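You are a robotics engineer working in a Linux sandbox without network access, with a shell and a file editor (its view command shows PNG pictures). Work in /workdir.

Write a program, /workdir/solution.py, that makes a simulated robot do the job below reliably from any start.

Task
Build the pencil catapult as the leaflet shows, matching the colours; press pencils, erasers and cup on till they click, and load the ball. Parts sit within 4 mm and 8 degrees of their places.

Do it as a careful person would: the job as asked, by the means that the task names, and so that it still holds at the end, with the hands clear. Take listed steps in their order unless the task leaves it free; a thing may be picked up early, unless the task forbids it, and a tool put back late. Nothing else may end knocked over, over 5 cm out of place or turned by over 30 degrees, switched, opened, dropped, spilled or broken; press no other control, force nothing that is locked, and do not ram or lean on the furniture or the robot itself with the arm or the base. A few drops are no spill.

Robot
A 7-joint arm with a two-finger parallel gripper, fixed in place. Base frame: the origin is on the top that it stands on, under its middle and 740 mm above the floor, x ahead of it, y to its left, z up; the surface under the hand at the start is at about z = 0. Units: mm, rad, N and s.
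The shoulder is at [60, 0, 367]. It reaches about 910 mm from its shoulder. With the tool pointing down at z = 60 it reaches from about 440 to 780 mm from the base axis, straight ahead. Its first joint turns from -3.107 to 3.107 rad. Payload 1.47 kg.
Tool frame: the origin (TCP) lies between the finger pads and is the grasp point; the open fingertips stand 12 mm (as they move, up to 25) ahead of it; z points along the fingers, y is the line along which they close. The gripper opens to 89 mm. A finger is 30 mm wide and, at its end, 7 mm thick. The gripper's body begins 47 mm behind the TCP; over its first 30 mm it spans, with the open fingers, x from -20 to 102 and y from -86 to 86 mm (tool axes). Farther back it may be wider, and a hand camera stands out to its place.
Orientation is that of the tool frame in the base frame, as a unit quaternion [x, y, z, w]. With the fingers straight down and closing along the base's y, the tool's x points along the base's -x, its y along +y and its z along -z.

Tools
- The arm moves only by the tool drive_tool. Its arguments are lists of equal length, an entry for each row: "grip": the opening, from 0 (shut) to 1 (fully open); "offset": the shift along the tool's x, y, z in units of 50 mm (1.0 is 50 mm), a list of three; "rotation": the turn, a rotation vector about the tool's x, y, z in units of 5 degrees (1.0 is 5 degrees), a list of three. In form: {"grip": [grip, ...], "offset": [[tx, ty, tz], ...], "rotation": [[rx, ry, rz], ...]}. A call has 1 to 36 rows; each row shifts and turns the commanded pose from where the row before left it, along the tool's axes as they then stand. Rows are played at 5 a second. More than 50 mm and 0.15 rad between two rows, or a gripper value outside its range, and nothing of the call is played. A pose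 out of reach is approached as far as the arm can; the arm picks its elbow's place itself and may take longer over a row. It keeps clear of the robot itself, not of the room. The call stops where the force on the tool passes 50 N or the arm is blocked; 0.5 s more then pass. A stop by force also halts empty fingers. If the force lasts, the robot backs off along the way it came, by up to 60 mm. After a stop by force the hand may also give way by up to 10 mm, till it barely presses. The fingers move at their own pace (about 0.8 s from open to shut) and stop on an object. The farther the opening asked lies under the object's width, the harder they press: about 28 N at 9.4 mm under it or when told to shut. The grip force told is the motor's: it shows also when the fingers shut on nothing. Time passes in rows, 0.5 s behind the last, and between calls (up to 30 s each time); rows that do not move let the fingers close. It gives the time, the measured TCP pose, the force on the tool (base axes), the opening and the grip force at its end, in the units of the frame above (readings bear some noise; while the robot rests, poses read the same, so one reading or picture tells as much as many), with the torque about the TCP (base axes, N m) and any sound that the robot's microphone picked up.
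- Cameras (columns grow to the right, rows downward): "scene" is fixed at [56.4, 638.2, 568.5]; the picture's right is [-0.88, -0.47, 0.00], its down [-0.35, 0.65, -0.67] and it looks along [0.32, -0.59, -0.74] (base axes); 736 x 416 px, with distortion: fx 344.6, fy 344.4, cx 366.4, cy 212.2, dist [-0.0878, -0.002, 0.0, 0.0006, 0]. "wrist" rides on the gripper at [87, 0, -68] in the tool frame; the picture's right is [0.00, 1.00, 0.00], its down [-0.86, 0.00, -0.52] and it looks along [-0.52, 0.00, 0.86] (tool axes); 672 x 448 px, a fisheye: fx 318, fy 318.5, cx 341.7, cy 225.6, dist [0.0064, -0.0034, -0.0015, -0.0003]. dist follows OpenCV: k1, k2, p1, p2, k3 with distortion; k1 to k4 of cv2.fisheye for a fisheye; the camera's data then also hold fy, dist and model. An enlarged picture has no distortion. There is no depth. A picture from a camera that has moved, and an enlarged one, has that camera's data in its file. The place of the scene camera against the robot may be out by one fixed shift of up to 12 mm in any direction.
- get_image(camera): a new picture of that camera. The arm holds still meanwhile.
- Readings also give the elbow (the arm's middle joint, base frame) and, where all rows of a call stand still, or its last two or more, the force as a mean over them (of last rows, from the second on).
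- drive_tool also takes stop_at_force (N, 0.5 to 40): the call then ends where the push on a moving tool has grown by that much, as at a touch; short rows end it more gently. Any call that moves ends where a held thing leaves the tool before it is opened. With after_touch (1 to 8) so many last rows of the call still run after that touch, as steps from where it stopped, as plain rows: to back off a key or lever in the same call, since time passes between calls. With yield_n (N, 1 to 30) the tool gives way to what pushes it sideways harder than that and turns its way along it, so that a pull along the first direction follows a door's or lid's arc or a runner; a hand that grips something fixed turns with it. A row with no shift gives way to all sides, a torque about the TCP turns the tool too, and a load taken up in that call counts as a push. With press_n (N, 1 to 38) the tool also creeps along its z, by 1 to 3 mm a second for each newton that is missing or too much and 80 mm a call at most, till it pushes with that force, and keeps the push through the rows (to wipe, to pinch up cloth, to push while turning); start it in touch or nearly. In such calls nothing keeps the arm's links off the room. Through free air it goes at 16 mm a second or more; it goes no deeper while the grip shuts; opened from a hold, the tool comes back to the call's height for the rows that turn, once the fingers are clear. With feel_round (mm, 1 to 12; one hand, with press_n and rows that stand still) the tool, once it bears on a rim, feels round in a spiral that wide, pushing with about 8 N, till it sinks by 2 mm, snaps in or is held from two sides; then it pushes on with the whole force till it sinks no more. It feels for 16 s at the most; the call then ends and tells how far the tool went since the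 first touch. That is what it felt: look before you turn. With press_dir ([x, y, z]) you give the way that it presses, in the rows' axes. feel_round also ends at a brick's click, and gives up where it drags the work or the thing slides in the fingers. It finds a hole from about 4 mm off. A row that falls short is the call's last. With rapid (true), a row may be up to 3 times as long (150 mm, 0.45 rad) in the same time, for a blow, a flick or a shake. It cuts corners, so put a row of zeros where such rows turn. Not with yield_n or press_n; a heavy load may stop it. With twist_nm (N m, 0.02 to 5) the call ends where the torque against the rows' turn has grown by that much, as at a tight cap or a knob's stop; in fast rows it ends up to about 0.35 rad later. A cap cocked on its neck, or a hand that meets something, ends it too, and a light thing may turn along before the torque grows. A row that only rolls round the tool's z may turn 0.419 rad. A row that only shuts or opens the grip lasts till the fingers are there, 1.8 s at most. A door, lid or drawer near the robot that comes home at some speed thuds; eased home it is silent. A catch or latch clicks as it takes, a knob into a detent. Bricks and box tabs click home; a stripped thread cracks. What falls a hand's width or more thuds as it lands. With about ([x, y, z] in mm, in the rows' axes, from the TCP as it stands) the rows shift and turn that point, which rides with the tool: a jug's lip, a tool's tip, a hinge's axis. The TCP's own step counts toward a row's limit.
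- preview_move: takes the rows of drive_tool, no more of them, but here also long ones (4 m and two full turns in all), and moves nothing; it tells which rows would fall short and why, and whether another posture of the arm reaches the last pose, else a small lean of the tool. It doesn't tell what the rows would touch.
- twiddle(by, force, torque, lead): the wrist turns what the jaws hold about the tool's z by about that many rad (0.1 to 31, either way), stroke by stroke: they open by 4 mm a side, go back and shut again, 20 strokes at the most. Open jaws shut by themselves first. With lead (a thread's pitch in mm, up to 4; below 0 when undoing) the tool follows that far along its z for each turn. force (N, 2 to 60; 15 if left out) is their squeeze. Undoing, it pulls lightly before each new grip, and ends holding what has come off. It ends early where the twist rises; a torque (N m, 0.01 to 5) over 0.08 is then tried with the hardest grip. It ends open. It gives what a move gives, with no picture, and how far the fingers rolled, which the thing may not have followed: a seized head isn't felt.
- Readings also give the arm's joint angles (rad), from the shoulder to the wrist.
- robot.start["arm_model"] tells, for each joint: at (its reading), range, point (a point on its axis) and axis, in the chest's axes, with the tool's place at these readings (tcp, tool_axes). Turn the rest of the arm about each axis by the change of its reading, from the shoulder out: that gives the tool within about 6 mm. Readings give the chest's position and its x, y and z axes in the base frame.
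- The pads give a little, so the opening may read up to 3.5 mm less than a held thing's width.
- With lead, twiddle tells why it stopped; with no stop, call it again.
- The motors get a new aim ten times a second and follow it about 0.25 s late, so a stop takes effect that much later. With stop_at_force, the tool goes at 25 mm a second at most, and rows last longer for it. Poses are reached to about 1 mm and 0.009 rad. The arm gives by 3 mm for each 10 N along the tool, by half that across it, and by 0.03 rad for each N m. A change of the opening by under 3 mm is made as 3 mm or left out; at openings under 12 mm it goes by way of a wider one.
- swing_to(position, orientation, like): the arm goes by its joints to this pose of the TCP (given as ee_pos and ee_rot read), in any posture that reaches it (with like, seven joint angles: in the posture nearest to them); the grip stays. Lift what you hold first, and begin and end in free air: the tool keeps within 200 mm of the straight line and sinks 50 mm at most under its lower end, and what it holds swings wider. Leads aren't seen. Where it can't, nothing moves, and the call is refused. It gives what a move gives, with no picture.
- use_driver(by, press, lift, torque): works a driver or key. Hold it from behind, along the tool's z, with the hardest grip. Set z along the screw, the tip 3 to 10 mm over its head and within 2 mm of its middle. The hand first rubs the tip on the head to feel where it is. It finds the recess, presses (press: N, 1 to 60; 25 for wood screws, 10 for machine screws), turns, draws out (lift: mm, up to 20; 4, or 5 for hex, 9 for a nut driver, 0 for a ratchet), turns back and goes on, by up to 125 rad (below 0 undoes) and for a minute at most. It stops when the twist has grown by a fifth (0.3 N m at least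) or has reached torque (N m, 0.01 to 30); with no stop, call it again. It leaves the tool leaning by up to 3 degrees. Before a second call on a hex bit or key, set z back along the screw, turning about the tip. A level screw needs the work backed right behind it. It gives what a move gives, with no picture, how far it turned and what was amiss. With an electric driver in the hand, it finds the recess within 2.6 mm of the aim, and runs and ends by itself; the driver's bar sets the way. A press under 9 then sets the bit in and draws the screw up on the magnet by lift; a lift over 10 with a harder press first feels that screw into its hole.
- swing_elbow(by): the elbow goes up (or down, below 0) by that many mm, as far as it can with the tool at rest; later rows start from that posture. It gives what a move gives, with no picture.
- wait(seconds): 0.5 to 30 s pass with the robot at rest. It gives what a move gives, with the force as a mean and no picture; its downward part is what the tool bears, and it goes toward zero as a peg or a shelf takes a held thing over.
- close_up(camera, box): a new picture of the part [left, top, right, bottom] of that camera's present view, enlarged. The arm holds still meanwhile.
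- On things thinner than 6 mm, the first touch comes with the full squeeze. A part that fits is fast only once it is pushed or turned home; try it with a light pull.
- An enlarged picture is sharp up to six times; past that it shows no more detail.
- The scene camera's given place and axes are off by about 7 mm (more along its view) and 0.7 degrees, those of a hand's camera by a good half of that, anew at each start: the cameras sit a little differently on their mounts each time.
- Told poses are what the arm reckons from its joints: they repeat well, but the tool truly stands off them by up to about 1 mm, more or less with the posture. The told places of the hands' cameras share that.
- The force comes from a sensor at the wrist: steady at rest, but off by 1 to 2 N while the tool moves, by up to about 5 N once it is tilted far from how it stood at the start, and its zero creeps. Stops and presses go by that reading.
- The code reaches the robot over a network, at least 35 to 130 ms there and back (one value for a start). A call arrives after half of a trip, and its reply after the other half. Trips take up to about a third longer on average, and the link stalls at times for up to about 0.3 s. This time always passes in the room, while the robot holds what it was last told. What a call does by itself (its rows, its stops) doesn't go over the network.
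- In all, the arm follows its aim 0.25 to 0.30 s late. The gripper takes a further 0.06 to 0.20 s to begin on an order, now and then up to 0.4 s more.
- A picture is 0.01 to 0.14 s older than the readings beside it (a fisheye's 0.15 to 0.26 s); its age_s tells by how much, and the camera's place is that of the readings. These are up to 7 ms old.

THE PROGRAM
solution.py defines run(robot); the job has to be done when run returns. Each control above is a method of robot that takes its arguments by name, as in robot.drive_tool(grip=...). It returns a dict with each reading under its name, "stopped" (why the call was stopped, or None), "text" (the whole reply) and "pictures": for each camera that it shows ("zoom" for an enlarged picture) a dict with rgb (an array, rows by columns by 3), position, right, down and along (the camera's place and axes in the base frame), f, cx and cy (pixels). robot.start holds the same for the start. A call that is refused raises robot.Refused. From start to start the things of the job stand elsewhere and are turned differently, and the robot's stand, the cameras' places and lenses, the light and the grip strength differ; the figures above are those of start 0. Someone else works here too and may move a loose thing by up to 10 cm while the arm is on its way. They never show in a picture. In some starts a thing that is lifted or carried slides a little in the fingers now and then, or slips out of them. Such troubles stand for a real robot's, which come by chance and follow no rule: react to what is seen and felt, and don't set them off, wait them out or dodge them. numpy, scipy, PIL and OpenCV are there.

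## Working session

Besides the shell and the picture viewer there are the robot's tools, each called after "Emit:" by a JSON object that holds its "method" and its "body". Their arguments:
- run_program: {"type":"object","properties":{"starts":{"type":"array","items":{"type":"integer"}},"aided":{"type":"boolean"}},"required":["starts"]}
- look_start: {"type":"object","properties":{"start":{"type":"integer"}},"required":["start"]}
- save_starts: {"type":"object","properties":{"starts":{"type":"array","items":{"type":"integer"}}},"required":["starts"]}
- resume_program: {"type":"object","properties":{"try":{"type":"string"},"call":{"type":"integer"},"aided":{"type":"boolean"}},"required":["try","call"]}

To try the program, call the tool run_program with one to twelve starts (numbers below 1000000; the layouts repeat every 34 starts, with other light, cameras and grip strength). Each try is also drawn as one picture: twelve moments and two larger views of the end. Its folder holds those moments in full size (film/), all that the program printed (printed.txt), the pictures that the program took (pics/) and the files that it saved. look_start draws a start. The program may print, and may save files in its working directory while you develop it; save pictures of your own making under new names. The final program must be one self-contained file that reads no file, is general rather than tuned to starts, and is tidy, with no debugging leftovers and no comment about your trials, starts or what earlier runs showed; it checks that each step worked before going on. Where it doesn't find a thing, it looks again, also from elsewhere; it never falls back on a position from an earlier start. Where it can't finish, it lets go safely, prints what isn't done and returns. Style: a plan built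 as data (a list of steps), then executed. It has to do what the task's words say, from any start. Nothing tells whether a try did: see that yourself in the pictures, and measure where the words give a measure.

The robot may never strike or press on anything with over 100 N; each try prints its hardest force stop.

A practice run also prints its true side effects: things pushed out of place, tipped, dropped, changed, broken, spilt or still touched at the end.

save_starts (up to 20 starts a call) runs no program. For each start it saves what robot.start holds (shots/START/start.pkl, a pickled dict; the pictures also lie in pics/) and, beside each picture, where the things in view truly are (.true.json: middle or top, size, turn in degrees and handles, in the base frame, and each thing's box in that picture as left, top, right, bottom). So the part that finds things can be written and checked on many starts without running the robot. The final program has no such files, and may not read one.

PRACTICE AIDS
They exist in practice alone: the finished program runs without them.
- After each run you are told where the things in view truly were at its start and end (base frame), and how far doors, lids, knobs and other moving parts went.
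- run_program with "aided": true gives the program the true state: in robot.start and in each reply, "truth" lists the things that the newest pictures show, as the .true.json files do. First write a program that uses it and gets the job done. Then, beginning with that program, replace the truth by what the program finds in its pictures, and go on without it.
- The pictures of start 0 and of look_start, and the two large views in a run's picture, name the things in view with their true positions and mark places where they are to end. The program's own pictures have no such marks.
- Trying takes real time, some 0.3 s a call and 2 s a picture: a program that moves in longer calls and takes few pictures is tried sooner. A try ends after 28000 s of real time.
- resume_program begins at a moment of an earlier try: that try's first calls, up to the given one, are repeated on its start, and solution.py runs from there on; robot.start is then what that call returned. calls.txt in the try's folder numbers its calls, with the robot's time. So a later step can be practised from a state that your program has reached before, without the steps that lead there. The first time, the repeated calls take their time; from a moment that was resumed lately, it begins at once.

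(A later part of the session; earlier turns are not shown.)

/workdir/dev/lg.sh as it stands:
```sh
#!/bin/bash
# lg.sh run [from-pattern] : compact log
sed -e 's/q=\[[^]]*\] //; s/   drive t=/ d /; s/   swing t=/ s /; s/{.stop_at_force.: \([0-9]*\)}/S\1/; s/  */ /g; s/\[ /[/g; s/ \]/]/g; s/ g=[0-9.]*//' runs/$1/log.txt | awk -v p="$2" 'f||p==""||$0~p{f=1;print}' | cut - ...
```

Emit:
{"method": "run_program", "body": {"starts": [0,1,2,3,4,5,6,7,8,9,10,11]}}

```text
start 0: the program ran to its end; ended at 781 s after 568 calls; force stops 0; side effects: none; picture: runs/021_start0/film.png
truly, at the start (base frame, mm): black spacer tube middle [402.0, 741.0, 29.0], turned -25.0 degrees; black spacer tube middle [271.0, 56.0, 29.0], turned 95.0 degrees; black spacer tube middle [461.0, 143.0, 29.0], turned -24.0 degrees; black spacer tube middle [245.0, 617.0, 29.0], turned -145.0 degrees; notched bearing block middle [370.0, 608.0, 20.0], turned 74.0 degrees; white keeper bar middle [283.0, 600.0, 24.0], turned -90.0 degrees; notched bearing block middle [345.0, 213.0, 20.0], turned 68.0 degrees; white keeper bar middle [283.0, 190.0, 24.0], turned -90.0 degrees; throwing arm middle [216.0, 399.0, 30.0], turned -90.0 degrees; cork ball middle [312.0, 88.0, 22.0], turned -179.0 degrees; red jumbo pencil middle [428.0, 575.0, 63.0], turned -90.0 degrees; red cap eraser middle [196.0, 182.0, 19.0], turned 151.0 degrees; yellow jumbo pencil middle [428.0, 215.0, 63.0], turned -90.0 degrees; yellow cap eraser middle [211.0, 676.0, 19.0], turned -98.0 degrees; green jumbo pencil middle [428.0, 155.0, 63.0], turned -90.0 degrees; green cap eraser middle [205.0, 552.0, 19.0], turned -15.0 degrees
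truly, at the end (base frame, mm): black spacer tube middle [297.0, 398.0, 47.0], turned -155.0 degrees; black spacer tube middle [298.0, 342.0, 47.0], turned -137.0 degrees; black spacer tube middle [369.0, 399.0, 47.0], turned -74.0 degrees; notched bearing block middle [298.0, 371.0, 74.0], turned 90.0 degrees; white keeper bar middle [297.0, 371.0, 87.0], turned -91.0 degrees; notched bearing block middle [370.0, 371.0, 74.0], turned 89.0 degrees; white keeper bar middle [369.0, 371.0, 87.0], turned -89.0 degrees; throwing arm middle [333.0, 395.0, 80.0], turned -90.0 degrees; cork ball middle [333.0, 481.0, 103.0], turned 126.0 degrees; red cap eraser middle [297.0, 398.0, 111.0], turned 75.0 degrees; yellow cap eraser middle [297.0, 342.0, 111.0], turned 149.0 degrees; green cap eraser middle [369.0, 398.0, 111.0], turned 135.0 degrees; blue cap eraser middle [369.0, 342.0, 111.0], turned 0.0 degrees; orange throwing cup middle [334.0, 481.0, 94.0], turned 71.0 degrees; catapult base middle [333.0, 395.0, 42.0], turned -90.0 degrees; catapult kit board middle [313.0, 395.0, 16.0], turned -90.0 degrees
BUILT 776.4

start 1: the program ran to its end; ended at 664 s after 512 calls; force stops 0; side effects: none; picture: runs/021_start1/film.png
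truly, at the start (base frame, mm): black spacer tube middle [268.0, 711.0, 29.0], turned -116.0 degrees; black spacer tube middle [324.0, 80.0, 29.0], turned 150.0 degrees; black spacer tube middle [373.0, 60.0, 29.0], turned -113.0 degrees; black spacer tube middle [290.0, 755.0, 18.0], turned -36.0 degrees; notched bearing block middle [384.0, 345.0, 20.0], turned 103.0 degrees; white keeper bar middle [233.0, 600.0, 24.0], turned -90.0 degrees; notched bearing block middle [308.0, 190.0, 20.0], turned -90.0 degrees; white keeper bar middle [233.0, 190.0, 24.0], turned -90.0 degrees; throwing arm middle [166.0, 400.0, 30.0], turned -90.0 degrees; cork ball middle [229.0, 52.0, 22.0], turned -170.0 degrees; red jumbo pencil middle [378.0, 575.0, 63.0], turned -90.0 degrees; red cap eraser middle [210.0, 120.0, 19.0], turned 172.0 degrees; yellow jumbo pencil middle [378.0, 215.0, 63.0], turned -90.0 degrees; yellow cap eraser middle [66.0, 676.0, 8.0], turned 179.0 degrees; green jumbo pencil middle [378.0, 155.0, 63.0], turned -90.0 degrees; green cap eraser middle [116.0, 586.0, 19.0], turned 168.0 degrees
truly, at the end (base frame, mm): black spacer tube middle [319.0, 398.0, 47.0], turned 17.0 degrees; black spacer tube middle [247.0, 342.0, 47.0], turned -97.0 degrees; black spacer tube middle [247.0, 398.0, 47.0], turned -165.0 degrees; notched bearing block middle [319.0, 371.0, 74.0], turned 90.0 degrees; white keeper bar middle [247.0, 371.0, 87.0], turned -90.0 degrees; notched bearing block middle [247.0, 371.0, 74.0], turned -90.0 degrees; white keeper bar middle [319.0, 371.0, 87.0], turned -90.0 degrees; throwing arm middle [285.0, 396.0, 80.0], turned -90.0 degrees; cork ball middle [285.0, 480.0, 104.0], turned 95.0 degrees; red cap eraser middle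 [247.0, 399.0, 111.0], turned 120.0 degrees; yellow cap eraser middle [247.0, 343.0, 111.0], turned 136.0 degrees; green cap eraser middle [319.0, 398.0, 111.0], turned 35.0 degrees; blue cap eraser middle [319.0, 342.0, 111.0], turned -89.0 degrees; orange throwing cup middle [284.0, 481.0, 94.0], turned -88.0 degrees; catapult base middle [283.0, 395.0, 42.0], turned -90.0 degrees; catapult kit board middle [263.0, 395.0, 16.0], turned -90.0 degrees
BUILT 659.7

start 2: the program ran to its end; ended at 458 s after 341 calls; force stops 0; side effects: none; picture: runs/021_start2/film.png
truly, at the start (base frame, mm): black spacer tube middle [497.0, 578.0, 8.0], turned 96.0 degrees; black spacer tube middle [502.0, 51.0, 8.0], turned 92.0 degrees; black spacer tube middle [345.0, -70.0, 21.0], turned 176.0 degrees; black spacer tube middle [389.0, 611.0, 29.0], turned 158.0 degrees; notched bearing block middle [358.0, 500.0, 20.0], turned -90.0 degrees; white keeper bar middle [283.0, 500.0, 24.0], turned -90.0 degrees; notched bearing block middle [350.0, 125.0, 20.0], turned -54.0 degrees; white keeper bar middle [283.0, 90.0, 24.0], turned -90.0 degrees; throwing arm middle [216.0, 300.0, 30.0], turned -90.0 degrees; cork ball middle [291.0, -12.0, 22.0], turned 59.0 degrees; red jumbo pencil middle [428.0, 475.0, 63.0], turned -90.0 degrees; red cap eraser middle [222.0, 24.0, 19.0], turned 89.0 degrees; yellow jumbo pencil middle [428.0, 115.0, 63.0], turned -90.0 degrees; yellow cap eraser middle [215.0, 617.0, 19.0], turned -54.0 degrees; green jumbo pencil middle [428.0, 55.0, 63.0], turned -90.0 degrees; green cap eraser middle [140.0, 478.0, 8.0], turned 153.0 degrees
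truly, at the end (base frame, mm): black spacer tube middle [368.0, 298.0, 47.0], turned -179.0 degrees; black spacer tube middle [369.0, 243.0, 47.0], turned 91.0 degrees; black spacer tube middle [345.0, -70.0, 21.0], turned 177.0 degrees; black spacer tube middle [389.0, 611.0, 29.0], turned 158.0 degrees; notched bearing block middle [358.0, 500.0, 20.0], turned -90.0 degrees; white keeper bar middle [283.0, 500.0, 24.0], turned -90.0 degrees; notched bearing block middle [350.0, 125.0, 20.0], turned -54.0 degrees; white keeper bar middle [283.0, 90.0, 24.0], turned -90.0 degrees; throwing arm middle [216.0, 300.0, 30.0], turned -90.0 degrees; cork ball middle [291.0, -12.0, 22.0], turned 59.0 degrees; red jumbo pencil middle [297.0, 298.0, 66.0], turned -16.0 degrees; red cap eraser middle [222.0, 24.0, 19.0], turned 89.0 degrees; yellow jumbo pencil middle [297.0, 242.0, 67.0], turned -68.0 degrees; yellow cap eraser middle [215.0, 617.0, 19.0], turned -54.0 degrees; green jumbo pencil middle [369.0, 298.0, 66.0], turned 29.0 degrees; green cap eraser middle [140.0, 478.0, 8.0], turned 153.0 degrees
step 3, tube on the yellow pencil ~~~~~~~~^^^^^^^^^^^^^^^^^^^^^^^^^^^^^^^^^^^^^^^
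  File "solution.py", line 1632, in measure
    raise Trouble(f'the {shape.name} is not where it was')
<run_path>.Trouble: the tube is not where it was

start 3: the program ran to its end; ended at 400 s after 305 calls; force stops 0; side effects: none; picture: runs/021_start3/film.png
truly, at the start (base frame, mm): black spacer tube middle [320.0, 575.0, 8.0], turned -2.0 degrees; black spacer tube middle [417.0, -169.0, 22.0], turned -65.0 degrees; black spacer tube middle [302.0, -77.0, 29.0], turned 63.0 degrees; black spacer tube middle [243.0, 388.0, 29.0], turned -90.0 degrees; notched bearing block middle [350.0, 405.0, 20.0], turned -70.0 degrees; white keeper bar middle [283.0, 400.0, 24.0], turned -90.0 degrees; notched bearing block middle [358.0, -10.0, 20.0], turned -90.0 degrees; white keeper bar middle [283.0, -10.0, 24.0], turned -90.0 degrees; throwing arm middle [216.0, 200.0, 30.0], turned -90.0 degrees; cork ball middle [308.0, -176.0, 11.0], turned -179.0 degrees; red jumbo pencil middle [428.0, 375.0, 63.0], turned -90.0 degrees; red cap eraser middle [194.0, -22.0, 19.0], turned -97.0 degrees; yellow jumbo pencil middle [428.0, 15.0, 63.0], turned -90.0 degrees; yellow cap eraser middle [202.0, 472.0, 19.0], turned -140.0 degrees; green jumbo pencil middle [428.0, -45.0, 63.0], turned -90.0 degrees; green cap eraser middle [151.0, 367.0, 13.0], turned -180.0 degrees
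truly, at the end (base frame, mm): black spacer tube middle [320.0, 575.0, 8.0], turned -2.0 degrees; black spacer tube middle [417.0, -169.0, 22.0], turned -65.0 degrees; black spacer tube middle [370.0, 143.0, 47.0], turned 46.0 degrees; black spacer tube middle [369.0, 199.0, 47.0], turned -120.0 degrees; notched bearing block middle [350.0, 405.0, 20.0], turned -70.0 degrees; white keeper bar middle [283.0, 400.0, 24.0], turned -90.0 degrees; notched bearing block middle [358.0, -10.0, 20.0], turned -90.0 degrees; white keeper bar middle [284.0, -10.0, 24.0], turned -94.0 degrees; throwing arm middle [216.0, 200.0, 30.0], turned -90.0 degrees; cork ball middle [308.0, -176.0, 11.0], turned -179.0 degrees; red jumbo pencil middle [297.0, 198.0, 66.0], turned -89.0 degrees; red cap eraser middle [194.0, -22.0, 19.0], turned -97.0 degrees; yellow jumbo pencil middle [297.0, 142.0, 66.0], turned -15.0 degrees; yellow cap eraser middle [202.0, 472.0, 19.0], turned -140.0 degrees; green jumbo pencil middle [369.0, 198.0, 66.0], turned -14.0 degrees; green cap eraser middle [151.0, 367.0, 13.0], turned -180.0 degrees
step 3, tube on the yellow pencil ~~~~~~~~^^^^^^^^^^^^^^^^^^^^^^^^^^^^^^^^^^^^^^^
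  File "solution.py", line 1632, in measure
    raise Trouble(f'the {shape.name} is not where it was')
<run_path>.Trouble: the tube is not where it was

start 4: the program ran to its end; ended at 656 s after 479 calls; force stops 0; side effects: none; picture: runs/021_start4/film.png
truly, at the start (base frame, mm): black spacer tube middle [324.0, 560.0, 29.0], turned -57.0 degrees; black spacer tube middle [394.0, -25.0, 29.0], turned -15.0 degrees; black spacer tube middle [434.0, -74.0, 29.0], turned 12.0 degrees; black spacer tube middle [396.0, 480.0, 29.0], turned 144.0 degrees; notched bearing block middle [444.0, 331.0, 20.0], turned -94.0 degrees; white keeper bar middle [283.0, 450.0, 24.0], turned -90.0 degrees; notched bearing block middle [358.0, 40.0, 20.0], turned -90.0 degrees; white keeper bar middle [283.0, 40.0, 24.0], turned -90.0 degrees; throwing arm middle [216.0, 250.0, 30.0], turned -90.0 degrees; cork ball middle [311.0, -47.0, 22.0], turned -18.0 degrees; red jumbo pencil middle [428.0, 425.0, 63.0], turned -90.0 degrees; red cap eraser middle [242.0, 26.0, 19.0], turned -131.0 degrees; yellow jumbo pencil middle [428.0, 65.0, 63.0], turned -90.0 degrees; yellow cap eraser middle [196.0, 525.0, 19.0], turned 99.0 degrees; green jumbo pencil middle [428.0, 5.0, 63.0], turned -90.0 degrees; green cap eraser middle [195.0, 448.0, 19.0], turned 33.0 degrees
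truly, at the end (base frame, mm): black spacer tube middle [369.0, 192.0, 47.0], turned 0.0 degrees; black spacer tube middle [297.0, 192.0, 47.0], turned 60.0 degrees; black spacer tube middle [369.0, 248.0, 47.0], turned 46.0 degrees; notched bearing block middle [369.0, 220.0, 74.0], turned -90.0 degrees; white keeper bar middle [297.0, 219.0, 87.0], turned -90.0 degrees; notched bearing block middle [296.0, 220.0, 74.0], turned -89.0 degrees; white keeper bar middle [369.0, 220.0, 87.0], turned -90.0 degrees; throwing arm middle [333.0, 244.0, 80.0], turned -90.0 degrees; cork ball middle [311.0, -47.0, 22.0], turned -18.0 degrees; red cap eraser middle [242.0, 26.0, 19.0], turned -131.0 degrees; yellow jumbo pencil middle [297.0, 192.0, 66.0], turned -30.0 degrees; yellow cap eraser middle [297.0, 192.0, 111.0], turned -89.0 degrees; green cap eraser middle [369.0, 248.0, 111.0], turned 45.0 degrees; blue cap eraser middle [369.0, 192.0, 111.0], turned -86.0 degrees; catapult kit board middle [313.0, 245.0, 16.0], turned -90.0 degrees; orange t-shirt middle [394.0, -244.0, 36.0], its own corners (two of the hem, then the upper outer ends) [[398.0, -323.0, 5.0], [390.0, -251.0, 5.0], [492.0, -195.0, 5.0], [317.0, -299.0, 5.0]], the middle of its top edge [417.0, -160.0, 9.0], 20% lying open
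step 7, red eraser on its pencil  pick))
                         ~~~~~~~~~~~~~~~~~^^^^^^^^^^^^^
  File "solution.py", line 1738, in look_down_at
    raise Trouble('the hand met something')
<run_path>.Trouble: the hand met something

start 5: the program ran to its end; ended at 1102 s after 848 calls; force stops 1, the hardest at 50 N; side effects: none; picture: runs/021_start5/film.png
truly, at the start (base frame, mm): black spacer tube middle [456.0, 524.0, 29.0], turned -172.0 degrees; black spacer tube middle [453.0, -70.0, 29.0], turned 17.0 degrees; black spacer tube middle [392.0, 9.0, 29.0], turned 178.0 degrees; black spacer tube middle [266.0, 559.0, 29.0], turned -157.0 degrees; notched bearing block middle [358.0, 450.0, 20.0], turned -90.0 degrees; white keeper bar middle [283.0, 450.0, 24.0], turned -90.0 degrees; notched bearing block middle [333.0, 38.0, 20.0], turned 104.0 degrees; white keeper bar middle [283.0, 40.0, 24.0], turned -90.0 degrees; throwing arm middle [216.0, 250.0, 30.0], turned -90.0 degrees; cork ball middle [359.0, -92.0, 22.0], turned -58.0 degrees; red jumbo pencil middle [428.0, 425.0, 63.0], turned -90.0 degrees; red cap eraser middle [243.0, -6.0, 19.0], turned 131.0 degrees; yellow jumbo pencil middle [428.0, 65.0, 63.0], turned -90.0 degrees; yellow cap eraser middle [132.0, 505.0, 8.0], turned 46.0 degrees; green jumbo pencil middle [428.0, 5.0, 63.0], turned -90.0 degrees; green cap eraser middle [129.0, 395.0, 8.0], turned 127.0 degrees
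truly, at the end (base frame, mm): black spacer tube middle [364.0, 238.0, 57.0], turned -69.0 degrees; black spacer tube middle [289.0, 187.0, 63.0], turned 88.0 degrees; black spacer tube middle [293.0, 243.0, 58.0], turned 148.0 degrees; notched bearing block middle [292.0, 217.0, 88.0], turned -93.0 degrees; white keeper bar middle [292.0, 219.0, 101.0], turned -93.0 degrees; notched bearing block middle [364.0, 213.0, 87.0], turned -93.0 degrees; white keeper bar middle [364.0, 215.0, 100.0], turned -93.0 degrees; throwing arm middle [331.0, 241.0, 90.0], turned -93.0 degrees; cork ball middle [337.0, 330.0, 106.0], turned 150.0 degrees; red cap eraser middle [294.0, 248.0, 122.0], turned 116.0 degrees; yellow cap eraser middle [291.0, 192.0, 128.0], turned -63.0 degrees; green cap eraser middle [365.0, 244.0, 121.0], turned 86.0 degrees; blue cap eraser middle [362.0, 188.0, 127.0], turned 104.0 degrees; orange throwing cup middle [336.0, 327.0, 96.0], turned 132.0 degrees; catapult base middle [328.0, 236.0, 53.0], turned -93.0 degrees; catapult kit board middle [313.0, 245.0, 16.0], turned -90.0 degrees
BUILT 1097.5

start 6: the program ran to its end; ended at 692 s after 560 calls; force stops 0; side effects: none; picture: runs/021_start6/film.png
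truly, at the start (base frame, mm): black spacer tube middle [260.0, 671.0, 8.0], turned 63.0 degrees; black spacer tube middle [458.0, 35.0, 29.0], turned -128.0 degrees; black spacer tube middle [457.0, -9.0, 29.0], turned -28.0 degrees; black spacer tube middle [325.0, 586.0, 29.0], turned 167.0 degrees; notched bearing block middle [441.0, 245.0, 20.0], turned 78.0 degrees; white keeper bar middle [283.0, 500.0, 24.0], turned -90.0 degrees; notched bearing block middle [358.0, 90.0, 20.0], turned -90.0 degrees; white keeper bar middle [283.0, 90.0, 24.0], turned -90.0 degrees; throwing arm middle [216.0, 299.0, 30.0], turned -90.0 degrees; cork ball middle [327.0, -20.0, 22.0], turned -152.0 degrees; red jumbo pencil middle [428.0, 475.0, 63.0], turned -90.0 degrees; red cap eraser middle [226.0, 70.0, 19.0], turned 175.0 degrees; yellow jumbo pencil middle [428.0, 115.0, 63.0], turned -90.0 degrees; yellow cap eraser middle [109.0, 561.0, 8.0], turned 147.0 degrees; green jumbo pencil middle [428.0, 55.0, 63.0], turned -90.0 degrees; green cap eraser middle [110.0, 486.0, 8.0], turned 77.0 degrees
truly, at the end (base frame, mm): black spacer tube middle [297.0, 298.0, 47.0], turned 74.0 degrees; black spacer tube middle [297.0, 242.0, 47.0], turned -32.0 degrees; black spacer tube middle [369.0, 298.0, 47.0], turned 56.0 degrees; notched bearing block middle [370.0, 271.0, 74.0], turned 90.0 degrees; white keeper bar middle [297.0, 271.0, 87.0], turned -91.0 degrees; notched bearing block middle [298.0, 271.0, 74.0], turned -89.0 degrees; white keeper bar middle [370.0, 270.0, 87.0], turned -90.0 degrees; throwing arm middle [334.0, 296.0, 80.0], turned -90.0 degrees; cork ball middle [336.0, 382.0, 104.0], turned 105.0 degrees; red cap eraser middle [297.0, 299.0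, 111.0], turned 45.0 degrees; yellow cap eraser middle [297.0, 243.0, 111.0], turned -59.0 degrees; green cap eraser middle [369.0, 299.0, 111.0], turned 105.0 degrees; blue cap eraser middle [369.0, 243.0, 111.0], turned -60.0 degrees; orange throwing cup middle [334.0, 382.0, 94.0], turned -172.0 degrees; catapult base middle [333.0, 296.0, 42.0], turned -90.0 degrees; catapult kit board middle [313.0, 295.0, 16.0], turned -90.0 degrees
BUILT 687.5

start 7: the program ran to its end; ended at 717 s after 542 calls; force stops 0; side effects: none; picture: runs/021_start7/film.png
truly, at the start (base frame, mm): black spacer tube middle [461.0, 507.0, 29.0], turned 65.0 degrees; black spacer tube middle [461.0, -39.0, 29.0], turned 30.0 degrees; black spacer tube middle [406.0, -100.0, 29.0], turned -30.0 degrees; black spacer tube middle [264.0, 538.0, 29.0], turned -116.0 degrees; notched bearing block middle [358.0, 450.0, 20.0], turned -90.0 degrees; white keeper bar middle [283.0, 450.0, 24.0], turned -90.0 degrees; notched bearing block middle [452.0, 154.0, 20.0], turned 93.0 degrees; white keeper bar middle [283.0, 40.0, 24.0], turned -90.0 degrees; throwing arm middle [216.0, 250.0, 30.0], turned -90.0 degrees; cork ball middle [277.0, -89.0, 22.0], turned 52.0 degrees; red jumbo pencil middle [428.0, 425.0, 63.0], turned -90.0 degrees; red cap eraser middle [203.0, -32.0, 19.0], turned 41.0 degrees; yellow jumbo pencil middle [428.0, 65.0, 63.0], turned -90.0 degrees; yellow cap eraser middle [171.0, 516.0, 19.0], turned -25.0 degrees; green jumbo pencil middle [428.0, 5.0, 63.0], turned -90.0 degrees; green cap eraser middle [149.0, 436.0, 8.0], turned 163.0 degrees
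truly, at the end (base frame, mm): black spacer tube middle [369.0, 248.0, 47.0], turned -64.0 degrees; black spacer tube middle [297.0, 193.0, 47.0], turned -90.0 degrees; black spacer tube middle [297.0, 248.0, 47.0], turned -31.0 degrees; notched bearing block middle [297.0, 221.0, 74.0], turned -89.0 degrees; white keeper bar middle [298.0, 221.0, 87.0], turned -91.0 degrees; notched bearing block middle [369.0, 221.0, 74.0], turned 89.0 degrees; white keeper bar middle [369.0, 220.0, 87.0], turned -90.0 degrees; throwing arm middle [333.0, 246.0, 80.0], turned -90.0 degrees; cork ball middle [333.0, 330.0, 104.0], turned -135.0 degrees; red cap eraser middle [297.0, 248.0, 111.0], turned 45.0 degrees; yellow cap eraser middle [297.0, 192.0, 111.0], turned 134.0 degrees; green cap eraser middle [369.0, 248.0, 111.0], turned 45.0 degrees; blue cap eraser middle [369.0, 192.0, 111.0], turned -89.0 degrees; orange throwing cup middle [334.0, 331.0, 94.0], turned 15.0 degrees; catapult base middle [333.0, 245.0, 42.0], turned -90.0 degrees; catapult kit board middle [313.0, 245.0, 16.0], turned -90.0 degrees
BUILT 712.5

start 8: the program ran to its end; ended at 793 s after 626 calls; force stops 0; side effects: none; picture: runs/021_start8/film.png
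truly, at the start (base frame, mm): black spacer tube middle [333.0, 728.0, 29.0], turned -172.0 degrees; black spacer tube middle [406.0, 57.0, 29.0], turned -176.0 degrees; black spacer tube middle [277.0, 47.0, 29.0], turned 176.0 degrees; black spacer tube middle [273.0, 659.0, 29.0], turned -126.0 degrees; notched bearing block middle [323.0, 562.0, 20.0], turned -79.0 degrees; white keeper bar middle [233.0, 600.0, 24.0], turned -90.0 degrees; notched bearing block middle [296.0, 228.0, 20.0], turned 83.0 degrees; white keeper bar middle [233.0, 190.0, 24.0], turned -90.0 degrees; throwing arm middle [166.0, 400.0, 30.0], turned -90.0 degrees; cork ball middle [322.0, 135.0, 22.0], turned 117.0 degrees; red jumbo pencil middle [378.0, 575.0, 63.0], turned -90.0 degrees; red cap eraser middle [174.0, 98.0, 19.0], turned 68.0 degrees; yellow jumbo pencil middle [378.0, 215.0, 63.0], turned -90.0 degrees; yellow cap eraser middle [189.0, 624.0, 19.0], turned -143.0 degrees; green jumbo pencil middle [378.0, 155.0, 63.0], turned -90.0 degrees; green cap eraser middle [153.0, 575.0, 30.0], turned -90.0 degrees
truly, at the end (base frame, mm): black spacer tube middle [247.0, 398.0, 47.0], turned 66.0 degrees; black spacer tube middle [320.0, 343.0, 47.0], turned 124.0 degrees; black spacer tube middle [248.0, 342.0, 47.0], turned -57.0 degrees; black spacer tube middle [320.0, 399.0, 47.0], turned -14.0 degrees; notched bearing block middle [248.0, 371.0, 74.0], turned 90.0 degrees; white keeper bar middle [247.0, 371.0, 87.0], turned -90.0 degrees; notched bearing block middle [320.0, 371.0, 74.0], turned 90.0 degrees; white keeper bar middle [320.0, 371.0, 87.0], turned -90.0 degrees; throwing arm middle [284.0, 396.0, 80.0], turned -90.0 degrees; cork ball middle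 [285.0, 481.0, 103.0], turned -51.0 degrees; red cap eraser middle [247.0, 398.0, 111.0], turned 76.0 degrees; yellow cap eraser middle [247.0, 342.0, 111.0], turned 151.0 degrees; green cap eraser middle [319.0, 398.0, 111.0], turned -60.0 degrees; blue cap eraser middle [319.0, 342.0, 111.0], turned -91.0 degrees; orange throwing cup middle [284.0, 482.0, 94.0], turned 100.0 degrees; catapult base middle [283.0, 395.0, 42.0], turned -90.0 degrees
BUILT 788.7

start 9: the program ran to its end; ended at 821 s after 630 calls; force stops 0; side effects: none; picture: runs/021_start9/film.png
truly, at the start (base frame, mm): black spacer tube middle [448.0, 674.0, 8.0], turned -7.0 degrees; black spacer tube middle [397.0, -69.0, 22.0], turned -72.0 degrees; black spacer tube middle [336.0, -33.0, 29.0], turned -68.0 degrees; black spacer tube middle [462.0, 578.0, 29.0], turned -146.0 degrees; notched bearing block middle [358.0, 500.0, 20.0], turned -90.0 degrees; white keeper bar middle [283.0, 500.0, 24.0], turned -90.0 degrees; notched bearing block middle [358.0, 90.0, 20.0], turned -90.0 degrees; white keeper bar middle [283.0, 90.0, 24.0], turned -90.0 degrees; throwing arm middle [216.0, 300.0, 30.0], turned -90.0 degrees; cork ball middle [296.0, -28.0, 22.0], turned 147.0 degrees; red jumbo pencil middle [428.0, 475.0, 63.0], turned -90.0 degrees; red cap eraser middle [216.0, -7.0, 19.0], turned 176.0 degrees; yellow jumbo pencil middle [428.0, 115.0, 63.0], turned -90.0 degrees; yellow cap eraser middle [190.0, 571.0, 19.0], turned 126.0 degrees; green jumbo pencil middle [428.0, 55.0, 63.0], turned -90.0 degrees; green cap eraser middle [203.0, 475.0, 30.0], turned -90.0 degrees
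truly, at the end (base frame, mm): black spacer tube middle [297.0, 243.0, 47.0], turned -119.0 degrees; black spacer tube middle [297.0, 299.0, 47.0], turned -59.0 degrees; black spacer tube middle [369.0, 299.0, 47.0], turned 2.0 degrees; notched bearing block middle [298.0, 270.0, 74.0], turned -89.0 degrees; white keeper bar middle [297.0, 270.0, 87.0], turned -90.0 degrees; notched bearing block middle [370.0, 271.0, 74.0], turned -90.0 degrees; white keeper bar middle [369.0, 271.0, 87.0], turned -90.0 degrees; throwing arm middle [334.0, 295.0, 80.0], turned -90.0 degrees; cork ball middle [334.0, 381.0, 103.0], turned 102.0 degrees; red cap eraser middle [297.0, 299.0, 111.0], turned -16.0 degrees; yellow cap eraser middle [297.0, 243.0, 111.0], turned -60.0 degrees; green cap eraser middle [369.0, 299.0, 111.0], turned -120.0 degrees; blue cap eraser middle [369.0, 243.0, 111.0], turned -60.0 degrees; orange throwing cup middle [334.0, 380.0, 94.0], turned -17.0 degrees; catapult base middle [333.0, 296.0, 42.0], turned -90.0 degrees; catapult kit board middle [313.0, 295.0, 16.0], turned -90.0 degrees
BUILT 816.8

start 10: the program ran to its end; ended at 643 s after 498 calls; force stops 0; side effects: none; picture: runs/021_start10/film.png
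truly, at the start (base frame, mm): black spacer tube middle [456.0, 675.0, 29.0], turned 50.0 degrees; black spacer tube middle [452.0, 62.0, 29.0], turned -62.0 degrees; black spacer tube middle [268.0, 45.0, 29.0], turned -110.0 degrees; black spacer tube middle [279.0, 716.0, 8.0], turned 172.0 degrees; notched bearing block middle [448.0, 393.0, 20.0], turned -81.0 degrees; white keeper bar middle [283.0, 550.0, 24.0], turned -90.0 degrees; notched bearing block middle [358.0, 140.0, 20.0], turned -90.0 degrees; white keeper bar middle [283.0, 140.0, 24.0], turned -90.0 degrees; throwing arm middle [216.0, 350.0, 30.0], turned -90.0 degrees; cork ball middle [441.0, 8.0, 22.0], turned -162.0 degrees; red jumbo pencil middle [428.0, 525.0, 63.0], turned -90.0 degrees; red cap eraser middle [224.0, 54.0, 19.0], turned -109.0 degrees; yellow jumbo pencil middle [428.0, 165.0, 63.0], turned -90.0 degrees; yellow cap eraser middle [236.0, 571.0, 19.0], turned 23.0 degrees; green jumbo pencil middle [428.0, 105.0, 63.0], turned -90.0 degrees; green cap eraser middle [145.0, 547.0, 8.0], turned 99.0 degrees
truly, at the end (base frame, mm): black spacer tube middle [298.0, 293.0, 47.0], turned -31.0 degrees; black spacer tube middle [369.0, 349.0, 47.0], turned -78.0 degrees; black spacer tube middle [297.0, 349.0, 47.0], turned 166.0 degrees; notched bearing block middle [370.0, 321.0, 74.0], turned -91.0 degrees; white keeper bar middle [297.0, 321.0, 87.0], turned -91.0 degrees; notched bearing block middle [297.0, 320.0, 74.0], turned -88.0 degrees; white keeper bar middle [369.0, 321.0, 87.0], turned -90.0 degrees; throwing arm middle [334.0, 345.0, 80.0], turned -90.0 degrees; cork ball middle [441.0, 8.0, 22.0], turned -162.0 degrees; red jumbo pencil middle [297.0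, 348.0, 66.0], turned -90.0 degrees; red cap eraser middle [224.0, 54.0, 19.0], turned -109.0 degrees; yellow cap eraser middle [297.0, 292.0, 111.0], turned 149.0 degrees; green cap eraser middle [369.0, 348.0, 111.0], turned 45.0 degrees; blue cap eraser middle [369.0, 292.0, 111.0], turned -90.0 degrees; orange throwing cup middle [349.0, 684.0, 22.0], turned -101.0 degrees; orange t-shirt middle [394.0, -144.0, 36.0], its own corners (two of the hem, then the upper outer ends) [[398.0, -223.0, 5.0], [390.0, -151.0, 5.0], [492.0, -95.0, 5.0], [317.0, -199.0, 5.0]], the middle of its top edge [417.0, -60.0, 9.0], 20% lying open
step 7, red eraser on its pencil  pick))
                         ~~~~~~~~~~~~~~~~~^^^^^^^^^^^^^
  File "solution.py", line 1738, in look_down_at
    raise Trouble('the hand met something')
<run_path>.Trouble: the hand met something

start 11: the program ran to its end; ended at 708 s after 556 calls; force stops 0; side effects: none; picture: runs/021_start11/film.png
truly, at the start (base frame, mm): black spacer tube middle [322.0, 691.0, 29.0], turned -4.0 degrees; black spacer tube middle [438.0, 12.0, 29.0], turned -76.0 degrees; black spacer tube middle [403.0, 53.0, 29.0], turned -175.0 degrees; black spacer tube middle [245.0, 720.0, 8.0], turned -67.0 degrees; notched bearing block middle [358.0, 550.0, 20.0], turned -90.0 degrees; white keeper bar middle [283.0, 550.0, 24.0], turned -90.0 degrees; notched bearing block middle [358.0, 140.0, 20.0], turned -90.0 degrees; white keeper bar middle [283.0, 140.0, 24.0], turned -90.0 degrees; throwing arm middle [216.0, 350.0, 30.0], turned -90.0 degrees; cork ball middle [313.0, 12.0, 22.0], turned -38.0 degrees; red jumbo pencil middle [428.0, 525.0, 63.0], turned -90.0 degrees; red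 cap eraser middle [223.0, 99.0, 19.0], turned 33.0 degrees; yellow jumbo pencil middle [428.0, 165.0, 63.0], turned -90.0 degrees; yellow cap eraser middle [115.0, 556.0, 8.0], turned 153.0 degrees; green jumbo pencil middle [428.0, 105.0, 63.0], turned -90.0 degrees; green cap eraser middle [203.0, 525.0, 30.0], turned -90.0 degrees
truly, at the end (base frame, mm): black spacer tube middle [370.0, 348.0, 47.0], turned -71.0 degrees; black spacer tube middle [298.0, 349.0, 47.0], turned -104.0 degrees; notched bearing block middle [298.0, 321.0, 74.0], turned -90.0 degrees; white keeper bar middle [297.0, 321.0, 87.0], turned -90.0 degrees; notched bearing block middle [370.0, 321.0, 74.0], turned -90.0 degrees; white keeper bar middle [369.0, 321.0, 87.0], turned -90.0 degrees; throwing arm middle [334.0, 346.0, 80.0], turned -90.0 degrees; cork ball middle [333.0, 430.0, 103.0], turned -32.0 degrees; red cap eraser middle [297.0, 348.0, 111.0], turned -166.0 degrees; green cap eraser middle [369.0, 348.0, 111.0], turned -60.0 degrees; blue cap eraser middle [369.0, 292.0, 111.0], turned 0.0 degrees; orange throwing cup middle [334.0, 432.0, 94.0], turned -170.0 degrees; catapult base middle [333.0, 345.0, 42.0], turned -90.0 degrees; catapult kit board middle [313.0, 345.0, 16.0], turned -90.0 degrees; catapult leaflet middle [578.0, 377.0, 133.0], turned -90.0 degrees
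BUILT 703.0
```

```bash
cd /workdir; for s in 0 1 2 3 4 5 6 7 8 9 10 11; do echo "== $s"; awk '/^## /{s=$0} /TROUBLE/{print s, $0}' runs/021_start$s/log.txt | sed 's/## step //; s/  *TROUBLE/:/' | uniq -c | cut -c1-130; done
```

```text
== 0
      2 9, ball in the cup: the ball has slid too far in the fingers
== 1
== 2
      8 3, tube on the yellow pencil: the tube is not where it was
== 3
      8 3, tube on the yellow pencil: the tube is not where it was
== 4
      1 3, tube on the green pencil: the fingers met something beside the tube
      1 3, tube on the green pencil: the tube is not where it was
      8 7, red eraser on its pencil: the hand met something
== 5
      1 7, blue eraser on its pencil: no free way to the next pose
      1 7, blue eraser on its pencil: the blue eraser cannot be put there in this hold
      1 7, blue eraser on its pencil: no free way to the next pose
      2 7, blue eraser on its pencil: the blue eraser cannot be put there in this hold
      1 7, blue eraser on its pencil: a swing was stopped: the held thing left the tool; the commanded pose is now the measured on
      1 7, blue eraser on its pencil: the blue eraser cannot be put there in this hold
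      1 7, blue eraser on its pencil: the blue eraser slipped out of the fingers
      2 8, cup on the arm's peg: the cup is not in its place
      1 8, cup on the arm's peg: a swing was stopped: the held thing left the tool; the commanded pose is now the measured one
      1 8, cup on the arm's peg: the cup slipped out of the fingers
      1 8, cup on the arm's peg: the cup is not in its place
      1 9, ball in the cup: the hand met something on its way in
      1 9, ball in the cup: the ball has slid too far in the fingers
      2 9, ball in the cup: the hand met something on its way in
== 6
      1 7, yellow eraser on its pencil: a swing was stopped: the held thing left the tool; the commanded pose is now the measured 
      1 7, yellow eraser on its pencil: the yellow eraser slipped out of the fingers
== 7
      1 9, ball in the cup: the ball has slid too far in the fingers
== 8
      2 7, blue eraser on its pencil: the blue eraser is not where it was
      1 7, yellow eraser on its pencil: the yellow eraser is not where it was
      2 9, ball in the cup: the ball has slid too far in the fingers
== 9
      1 4, block on blue and green: a swing was stopped: the held thing left the tool; the commanded pose is now the measured one
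      1 4, block on blue and green: the block slipped out of the fingers
      1 7, red eraser on its pencil: the hand met something on its way in
      1 7, red eraser on its pencil: the red eraser slipped out of the fingers
      1 7, red eraser on its pencil: a swing was stopped: the held thing left the tool; the commanded pose is now the measured one
      1 7, red eraser on its pencil: the red eraser slipped out of the fingers
      2 9, ball in the cup: the hand met something on its way in
== 10
      1 7, blue eraser on its pencil: no free way to the next pose
      8 7, red eraser on its pencil: the hand met something
== 11
      1 7, yellow eraser on its pencil: the yellow eraser was not gripped
      1 7, yellow eraser on its pencil: the yellow eraser is not where it was
```

```bash
cd /workdir; W=200 dev/lg.sh 021_start5 "step 7, blue" | head -120 | grep -v "^ fit.*measure " | cut -c1-175
```

```text
## step 7, blue eraser on its pencil
 plan REGRIP to [-260. 355. 8.][0.71 -0.71 0.] blue eraser at [-57. -135. 19.] axis [-0.86 0.5 -0.] c=10.2 op=51.5 pick z[0.13 0.22 -0.97] place z[0. -0. -1.] x[-0.71 -0.71 0.
 s 470.6 [-8.7 -173.3 181.6] dq=0.01 op=30.0
 s 471.9 [-8.9 -173.4 122.1] dq=0.02 op=30.0
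 d 473.1 n=1 [-8.9 -173.3 122.1] F=[-0.4 -0.8 0.4] op=50.8 
 d 474.6 n=3 [-61. -142.3 87.1] F=[-0.6 -1. 0.3] op=50.8 
 d 475.6 n=1 [-61.3 -142.8 87.6] F=[-0.2 -0.9 0.4] op=50.8 
 d 478.1 n=2 S6 [-60.8 -142.4 40.2] F=[-0.5 -1.1 0.7] op=50.8 
 d 479.5 n=1 [-63.8 -143.3 43.3] F=[-0.7 -0.4 1.5] op=28.8 ['stops so far: 1, the hardest at 50 N', 'stopped in row 1: the force on the tool passed its limit at 50 N (the read
 d 481.0 n=1 S20 [-64.4 -143.4 65.1] F=[-0.4 -0.5 0.2] op=28.8 ['stops so far: 1, the hardest at 50 N']
 d 481.8 n=1 [-64.2 -143.7 90.6] F=[-0.5 -0.6 0.2] op=28.8 ['stops so far: 1, the hardest at 50 N']
 swing REFUSED [1.23 -0.01 -0.58 2.94 2.06 0.08 -2.46] [1.73 -0.59 -1.08 2.9 2.07 -0.5 -2.59] it found no way there; nothing moved
 d 483.4 n=2 [-67.1 -145.3 154.] F=[-0.4 -0.6 -0.1] op=28.8 ['stops so far: 1, the hardest at 50 N']
 d 484.4 n=2 [-67.3 -144.8 93.4] F=[-0.7 -0.9 0.4] op=28.8 ['stops so far: 1, the hardest at 50 N']
 TROUBLE no free way to the next pose
 TROUBLE the blue eraser cannot be put there in this hold
 fit#84 measure_hold blue eraser v[84] sup=0.81/0.81 n=26 d=[1.32 0.06 1.45] [0.03 0. -0.05] at [-46.17 -145.43 72.14]
 fit#85 measure_hold blue eraser v[84] sup=0.99/0.99 n=27 d=[-0.95 0.19 4.11] [0.05 -0. -0.13] at [-46.72 -146.77 68.97]
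 TROUBLE no free way to the next pose
 TROUBLE the blue eraser cannot be put there in this hold
 TROUBLE the blue eraser cannot be put there in this hold
 fit#86 measure_hold blue eraser v[85] sup=0.99/0.99 n=28 d=[-0.02 0.18 0.07] [0.01 0. -0.14] at [-46.55 -146.82 68.91]
 fit#87 measure_hold blue eraser v[85] sup=0.99/0.99 n=28 d=[-0.27 0.16 0.33] [0.02 0. -0.13] at [-46.64 -146.96 68.59]
 TROUBLE a swing was stopped: the held thing left the tool; the commanded pose is now the measured one
 TROUBLE the blue eraser cannot be put there in this hold
 TROUBLE the blue eraser slipped out of the fingers
 d 490.6 n=1 S9 [-32.7 13.8 169.4] F=[-0.6 -1.6 0.4] op=22.8 ['stops so far: 1, the hardest at 50 N']
 s 493.0 [-5.1 27.4 191.1] dq=0.03 op=22.8
 s 495.8 [15.7 -50.8 160.1] dq=0.03 op=22.8
 s 500.6 [-22.5 38.6 193.] dq=0.01 op=22.8
 search v[86, 87, 88] 1.6s [('blue eraser', None)]
 s 507.1 [-56. 0.5 170.2] dq=0.04 op=22.8
 s 510.4 [6.6 -250.4 209.7] dq=0.00 op=22.8
 s 511.3 [7.6 -249.8 149.3] dq=0.01 op=22.8
 s 514.6 [-10.2 -307.6 210.6] dq=0.01 op=22.8
 s 517.0 [73.7 -256.1 210.6] dq=0.00 op=22.8
 s 520.9 [35.2 260.2 211.4] dq=0.01 op=22.8
 s 525.0 [-9.7 249.6 210.1] dq=0.05 op=22.8
 s 528.0 [-48.5 237.2 179.1] dq=0.01 op=22.8
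 s 531.1 [-16.9 -0.1 201.9] dq=0.02 op=22.8
 search v[89, 90, 91, 92, 93, 94, 95, 96] 4.3s [('blue eraser', [-127.0, -165.0, 19.0])]
 plan REGRIP to [-140. 385. 8.][0.71 -0.71 0.] blue eraser at [-127. -165. 19.] axis [0.8 -0.6 -0.] c=10.3 op=31.4 pick z[-0.4 0.3 -0.87] place z[-0.35 0.35 -0.87] x[-0.61 0.6
 s 554.4 [101.2 42.6 223.9] dq=0.06 op=22.8
 s 556.8 [-96.8 -112.1 184.1] dq=0.03 op=22.8
 s 557.8 [-97. -112.4 124.1] dq=0.04 op=22.8
 d 558.8 n=1 [-96.9 -112.4 124.] F=[-0.9 -1.6 -0.1] op=30.8 ['stops so far: 1, the hardest at 50 N']
 d 560.1 n=3 [-134.1 -160.2 88.5] F=[-0.8 -1.5 0.1] op=30.8 ['stops so far: 1, the hardest at 50 N']
 d 561.0 n=1 [-132.8 -160.6 88.7] F=[-0.6 -1. -0.2] op=30.8 ['stops so far: 1, the hardest at 50 N']
 d 563.5 n=2 S6 [-133. -160.1 41.5] F=[-0.7 -1.5 0.3] op=30.8 ['stops so far: 1, the hardest at 50 N']
 d 564.7 n=1 [-133. -160.1 41.4] F=[-0.8 -1.6 0.1] op=11.6 ['stops so far: 1, the hardest at 50 N']
 d 566.2 n=1 S20 [-133. -160. 64.1] F=[-0.9 -1.5 0.] op=11.6 ['stops so far: 1, the hardest at 50 N']
 d 567.0 n=1 [-133.4 -160. 89.8] F=[-1. -1.2 -0.7] op=11.6 ['stops so far: 1, the hardest at 50 N']
 s 568.4 [-133.2 -159.5 210.2] dq=0.06 op=11.6
 swing REFUSED [0.21 0.08 -0.24 2.58 -2.75 -0.96 0.33] [0.57 0.48 0.09 2.13 -1.2 -0.25 -0.59] it found no way there; nothing moved
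 s 570.1 [24.7 46. 190.8] dq=0.03 op=11.6
 swing REFUSED [0.38 0.28 -0.06 2.34 -2. -0.6 -0.1] [0.57 0.48 0.09 2.13 -1.2 -0.25 -0.59] it found no way there; nothing moved
 s 571.6 [77.8 137.1 193.9] dq=0.03 op=11.6
 s 572.8 [106.4 210.3 189.6] dq=0.01 op=11.6
 s 575.6 [-145.7 390.7 88.9] dq=0.03 op=11.6
 fit#90 measure_hold blue eraser v[100] sup=0.97/0.97 n=19 d=[-0.07 0.47 -0.] [0.27 0.09 -0.46] at [-152.01 398.21 66.81]
 fit#91 measure_hold blue eraser v[100] sup=0.95/0.95 n=29 d=[0.01 0.49 -0.88] [0.25 1.98 -0.44] at [-151.96 398.19 67.7]
 d 577.7 n=1 [-146.5 390.5 49.3] F=[-0.8 -1.6 -0.3] op=11.6 ['stops so far: 1, the hardest at 50 N']
 d 579.1 n=3 S6 [-146.1 390.4 39.4] F=[-0.9 -1.1 -0.1] op=11.6 ['stops so far: 1, the hardest at 50 N']
 d 581.4 n=7 S3 [-146.5 391.1 29.] F=[-0.9 -1.6 1.] op=11.6 ['stops so far: 1, the hardest at 50 N', 'stopped in row 7: the fo']
 d 582.2 n=1 [-146.5 391.1 29.] F=[-0.8 -1.7 0.7] op=11.6 ['stops so far: 1, the hardest at 50 N']
 d 583.4 n=1 [-146.6 391.1 28.9] F=[-1. -1.7 0.2] op=24.0 ['stops so far: 1, the hardest at 50 N']
 d 584.8 n=4 [-146.6 391.2 86.8] F=[-0.6 -1.5 -0.2] op=24.0 ['stops so far: 1, the hardest at 50 N']
 plan blue eraser at [-140. 385. 7.] axis [0.71 -0.71 -0.] c=6.8 op=31.4 pick z[-0.61 0.61 -0.5] place z[-0.48 -0.13 -0.87] x[0.84 0.22 -0.5] held [-5. -0. 34.] 0.7s
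 s 587.6 [-91.3 422.1 123.2] dq=0.05 op=24.0
 d 588.8 n=1 [-91.3 422.2 123.3] F=[-1.8 -2.4 0.6] op=30.8 ['stops so far: 1, the hardest at 50 N']
 d 590.0 n=3 [-133.7 378.5 88.3] F=[-1.5 -2.3 0.6] op=30.8 ['stops so far: 1, the hardest at 50 N']
 d 591.0 n=1 [-133. 380. 89.3] F=[-1.7 -2.8 0.4] op=30.8 ['stops so far: 1, the hardest at 50 N']
 d 594.0 n=2 S6 [-132.5 379.4 29.8] F=[-1.6 -2.5 0.7] op=30.8 ['stops so far: 1, the hardest at 50 N']
 d 595.2 n=1 [-132.8 379.6 29.8] F=[-1.6 -2.3 1.4] op=11.6 ['stops so far: 1, the hardest at 50 N']
 d 596.7 n=1 S20 [-133.7 379.7 51.2] F=[-2.1 -2.3 0.1] op=11.6 ['stops so far: 1, the hardest at 50 N']
 d 597.5 n=1 [-133.2 378.1 87.3] F=[-1.5 -2.8 0.7] op=11.6 ['stops so far: 1, the hardest at 50 N']
 swing REFUSED [1.08 0.91 0.02 1.65 1.49 0.96 -2.45] [0.47 0.35 0.01 2.05 0.11 1.26 0.15] it found no way there; nothing moved
 s 599.8 [-21.2 200.1 132.7] dq=0.03 op=11.6
 s 602.1 [57. -47.4 174.1] dq=0.01 op=11.6
 fit#94 measure_hold blue eraser v[104] sup=0.97/0.97 n=16 d=[0.85 0.38 0.66] [0.22 1.19 -0.13] at [36.73 -52.9 144.96]
 fit#95 measure_hold blue eraser v[104] sup=0.97/0.97 n=16 d=[1.58 0.37 1.03] [0.22 -1.39 -0.13] at [36.47 -52.96 144.93]
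 d 604.1 n=1 [56.5 -46.3 159.8] F=[-1.1 0.2 -0.3] op=11.6 ['stops so far: 1, the hardest at 50 N']
 d 605.5 n=3 S6 [56.5 -47. 149.8] F=[-0.4 0.1 -0.1] op=15.6 ['stops so far: 1, the hardest at 50 N']
 d 607.6 n=1 S4 [57.4 -47.1 122.5] F=[-0.4 0.1 1.5] op=16.0 ['stops so far: 1, the hardest at 50 N', 'stopped in row 1: the fo']
 d 608.8 n=3 [57.7 -46.6 122.1] F=[-0.9 -1. 9.3] op=16.0 ['stops so far: 1, the hardest at 50 N']
 d 610.0 n=3 [57.7 -46.5 121.8] F=[-1. -0.6 11.8] op=16.0 ['stops so far: 1, the hardest at 50 N']
 d 611.2 n=3 [58.6 -46.4 121.1] F=[-2.7 -1.5 17.6] op=16.0 ['heard: snap', 'stops so far: 1, the hardest at 50 N']
 d 612.0 n=1 [57.5 -46.7 121.2] F=[-0.3 -1.1 1.2] op=16.0 ['stops so far: 1, the hardest at 50 N']
 d 613.0 n=1 [57.4 -46.7 121.2] F=[-0.1 0.3 0.] op=24.8 ['stops so far: 1, the hardest at 50 N']
 d 614.4 n=4 [56.6 -46.2 174.8] F=[-0.5 0.1 -0.4] op=24.8 ['stops so far: 1, the hardest at 50 N']
 fit#96 height_over_seat blue eraser v[105] sup=1.00/1.00 n=43 d=[0.32 -0.04 -0.28] [-0.01 -0.09 0.] at [36.35 -53.05 92.02]
== checkpoint 14 call 453 t=615.6
## step 7, green eraser on its pencil
 plan green eraser at [-199. 145. 8.] axis [0.61 -0.79 0.] c=5.8 op=31.4 pick z[-0.16 0.2 -0.97] place z[-0. -0.97 -0.26] x[0. 0.26 -0.97] held [18. 0. 27.] 0.9s
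 s 619.0 [-148.1 176.4 182.4] dq=0.03 op=24.8
 s 620.0 [-147.6 176.2 122.9] dq=0.01 op=24.8
 d 621.0 n=1 [-147.9 176.2 122.8] F=[-0.3 -0.7 0.5] op=30.8 ['stops so far: 1, the hardest at 50 N']
 d 622.3 n=3 [-195. 138.9 87.3] F=[-0.4 -0.6 0.] op=30.8 ['stops so far: 1, the hardest at 50 N']
 plan green eraser at [-203. 151. 8.] axis [-0.61 0.8 -0.] c=5.3 op=31.4 pick z[0.16 -0.21 -0.97] place z[-0. -0.97 -0.26] x[-0. -0.26 0.97] held [-14. 0. 26.] 0.6s
 s 624.8 [-156.6 189. 122.7] dq=0.01 op=30.8
 d 625.6 n=1 [-156.8 189. 122.4] F=[0.2 0.9 0.4] op=30.8 ['stops so far: 1, the hardest at 50 N']
 d 626.9 n=3 [-204.2 152.3 87.5] F=[-0. 1.1 0.6] op=30.8 ['stops so far: 1, the hardest at 50 N']
 d 627.9 n=1 [-204.9 153. 87.5] F=[0.1 0.7 0.3] op=30.8 ['stops so far: 1, the hardest at 50 N']
 d 630.8 n=2 S6 [-204.6 153.1 29.8] F=[0.1 0.5 0.6] op=30.8 ['stops so far: 1, the hardest at 50 N']
 d 632.2 n=1 [-204.8 152.6 29.6] F=[-0.3 0.9 1.4] op=11.6 ['stops so far: 1, the hardest at 50 N']
 d 633.7 n=1 S20 [-204.4 152.5 51.6] F=[0.1 0.8 0.3] op=11.6 ['stops so far: 1, the hardest at 50 N']
 d 634.5 n=1 [-204.6 152.2 87.4] F=[-0.3 1.2 0.] op=11.6 ['stops so far: 1, the hardest at 50 N']
 swing REFUSED [1.52 0.39 -0.05 2.31 -0.26 0.65 -0.53] [1.29 0.87 -0.33 1.46 -0.42 1.97 2.57] it found no way there; nothing moved
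 s 637.3 [-54.1 97.3 123.1] dq=0.02 op=11.6
 s 639.9 [36.3 24.3 225.9] dq=0.01 op=11.6
```

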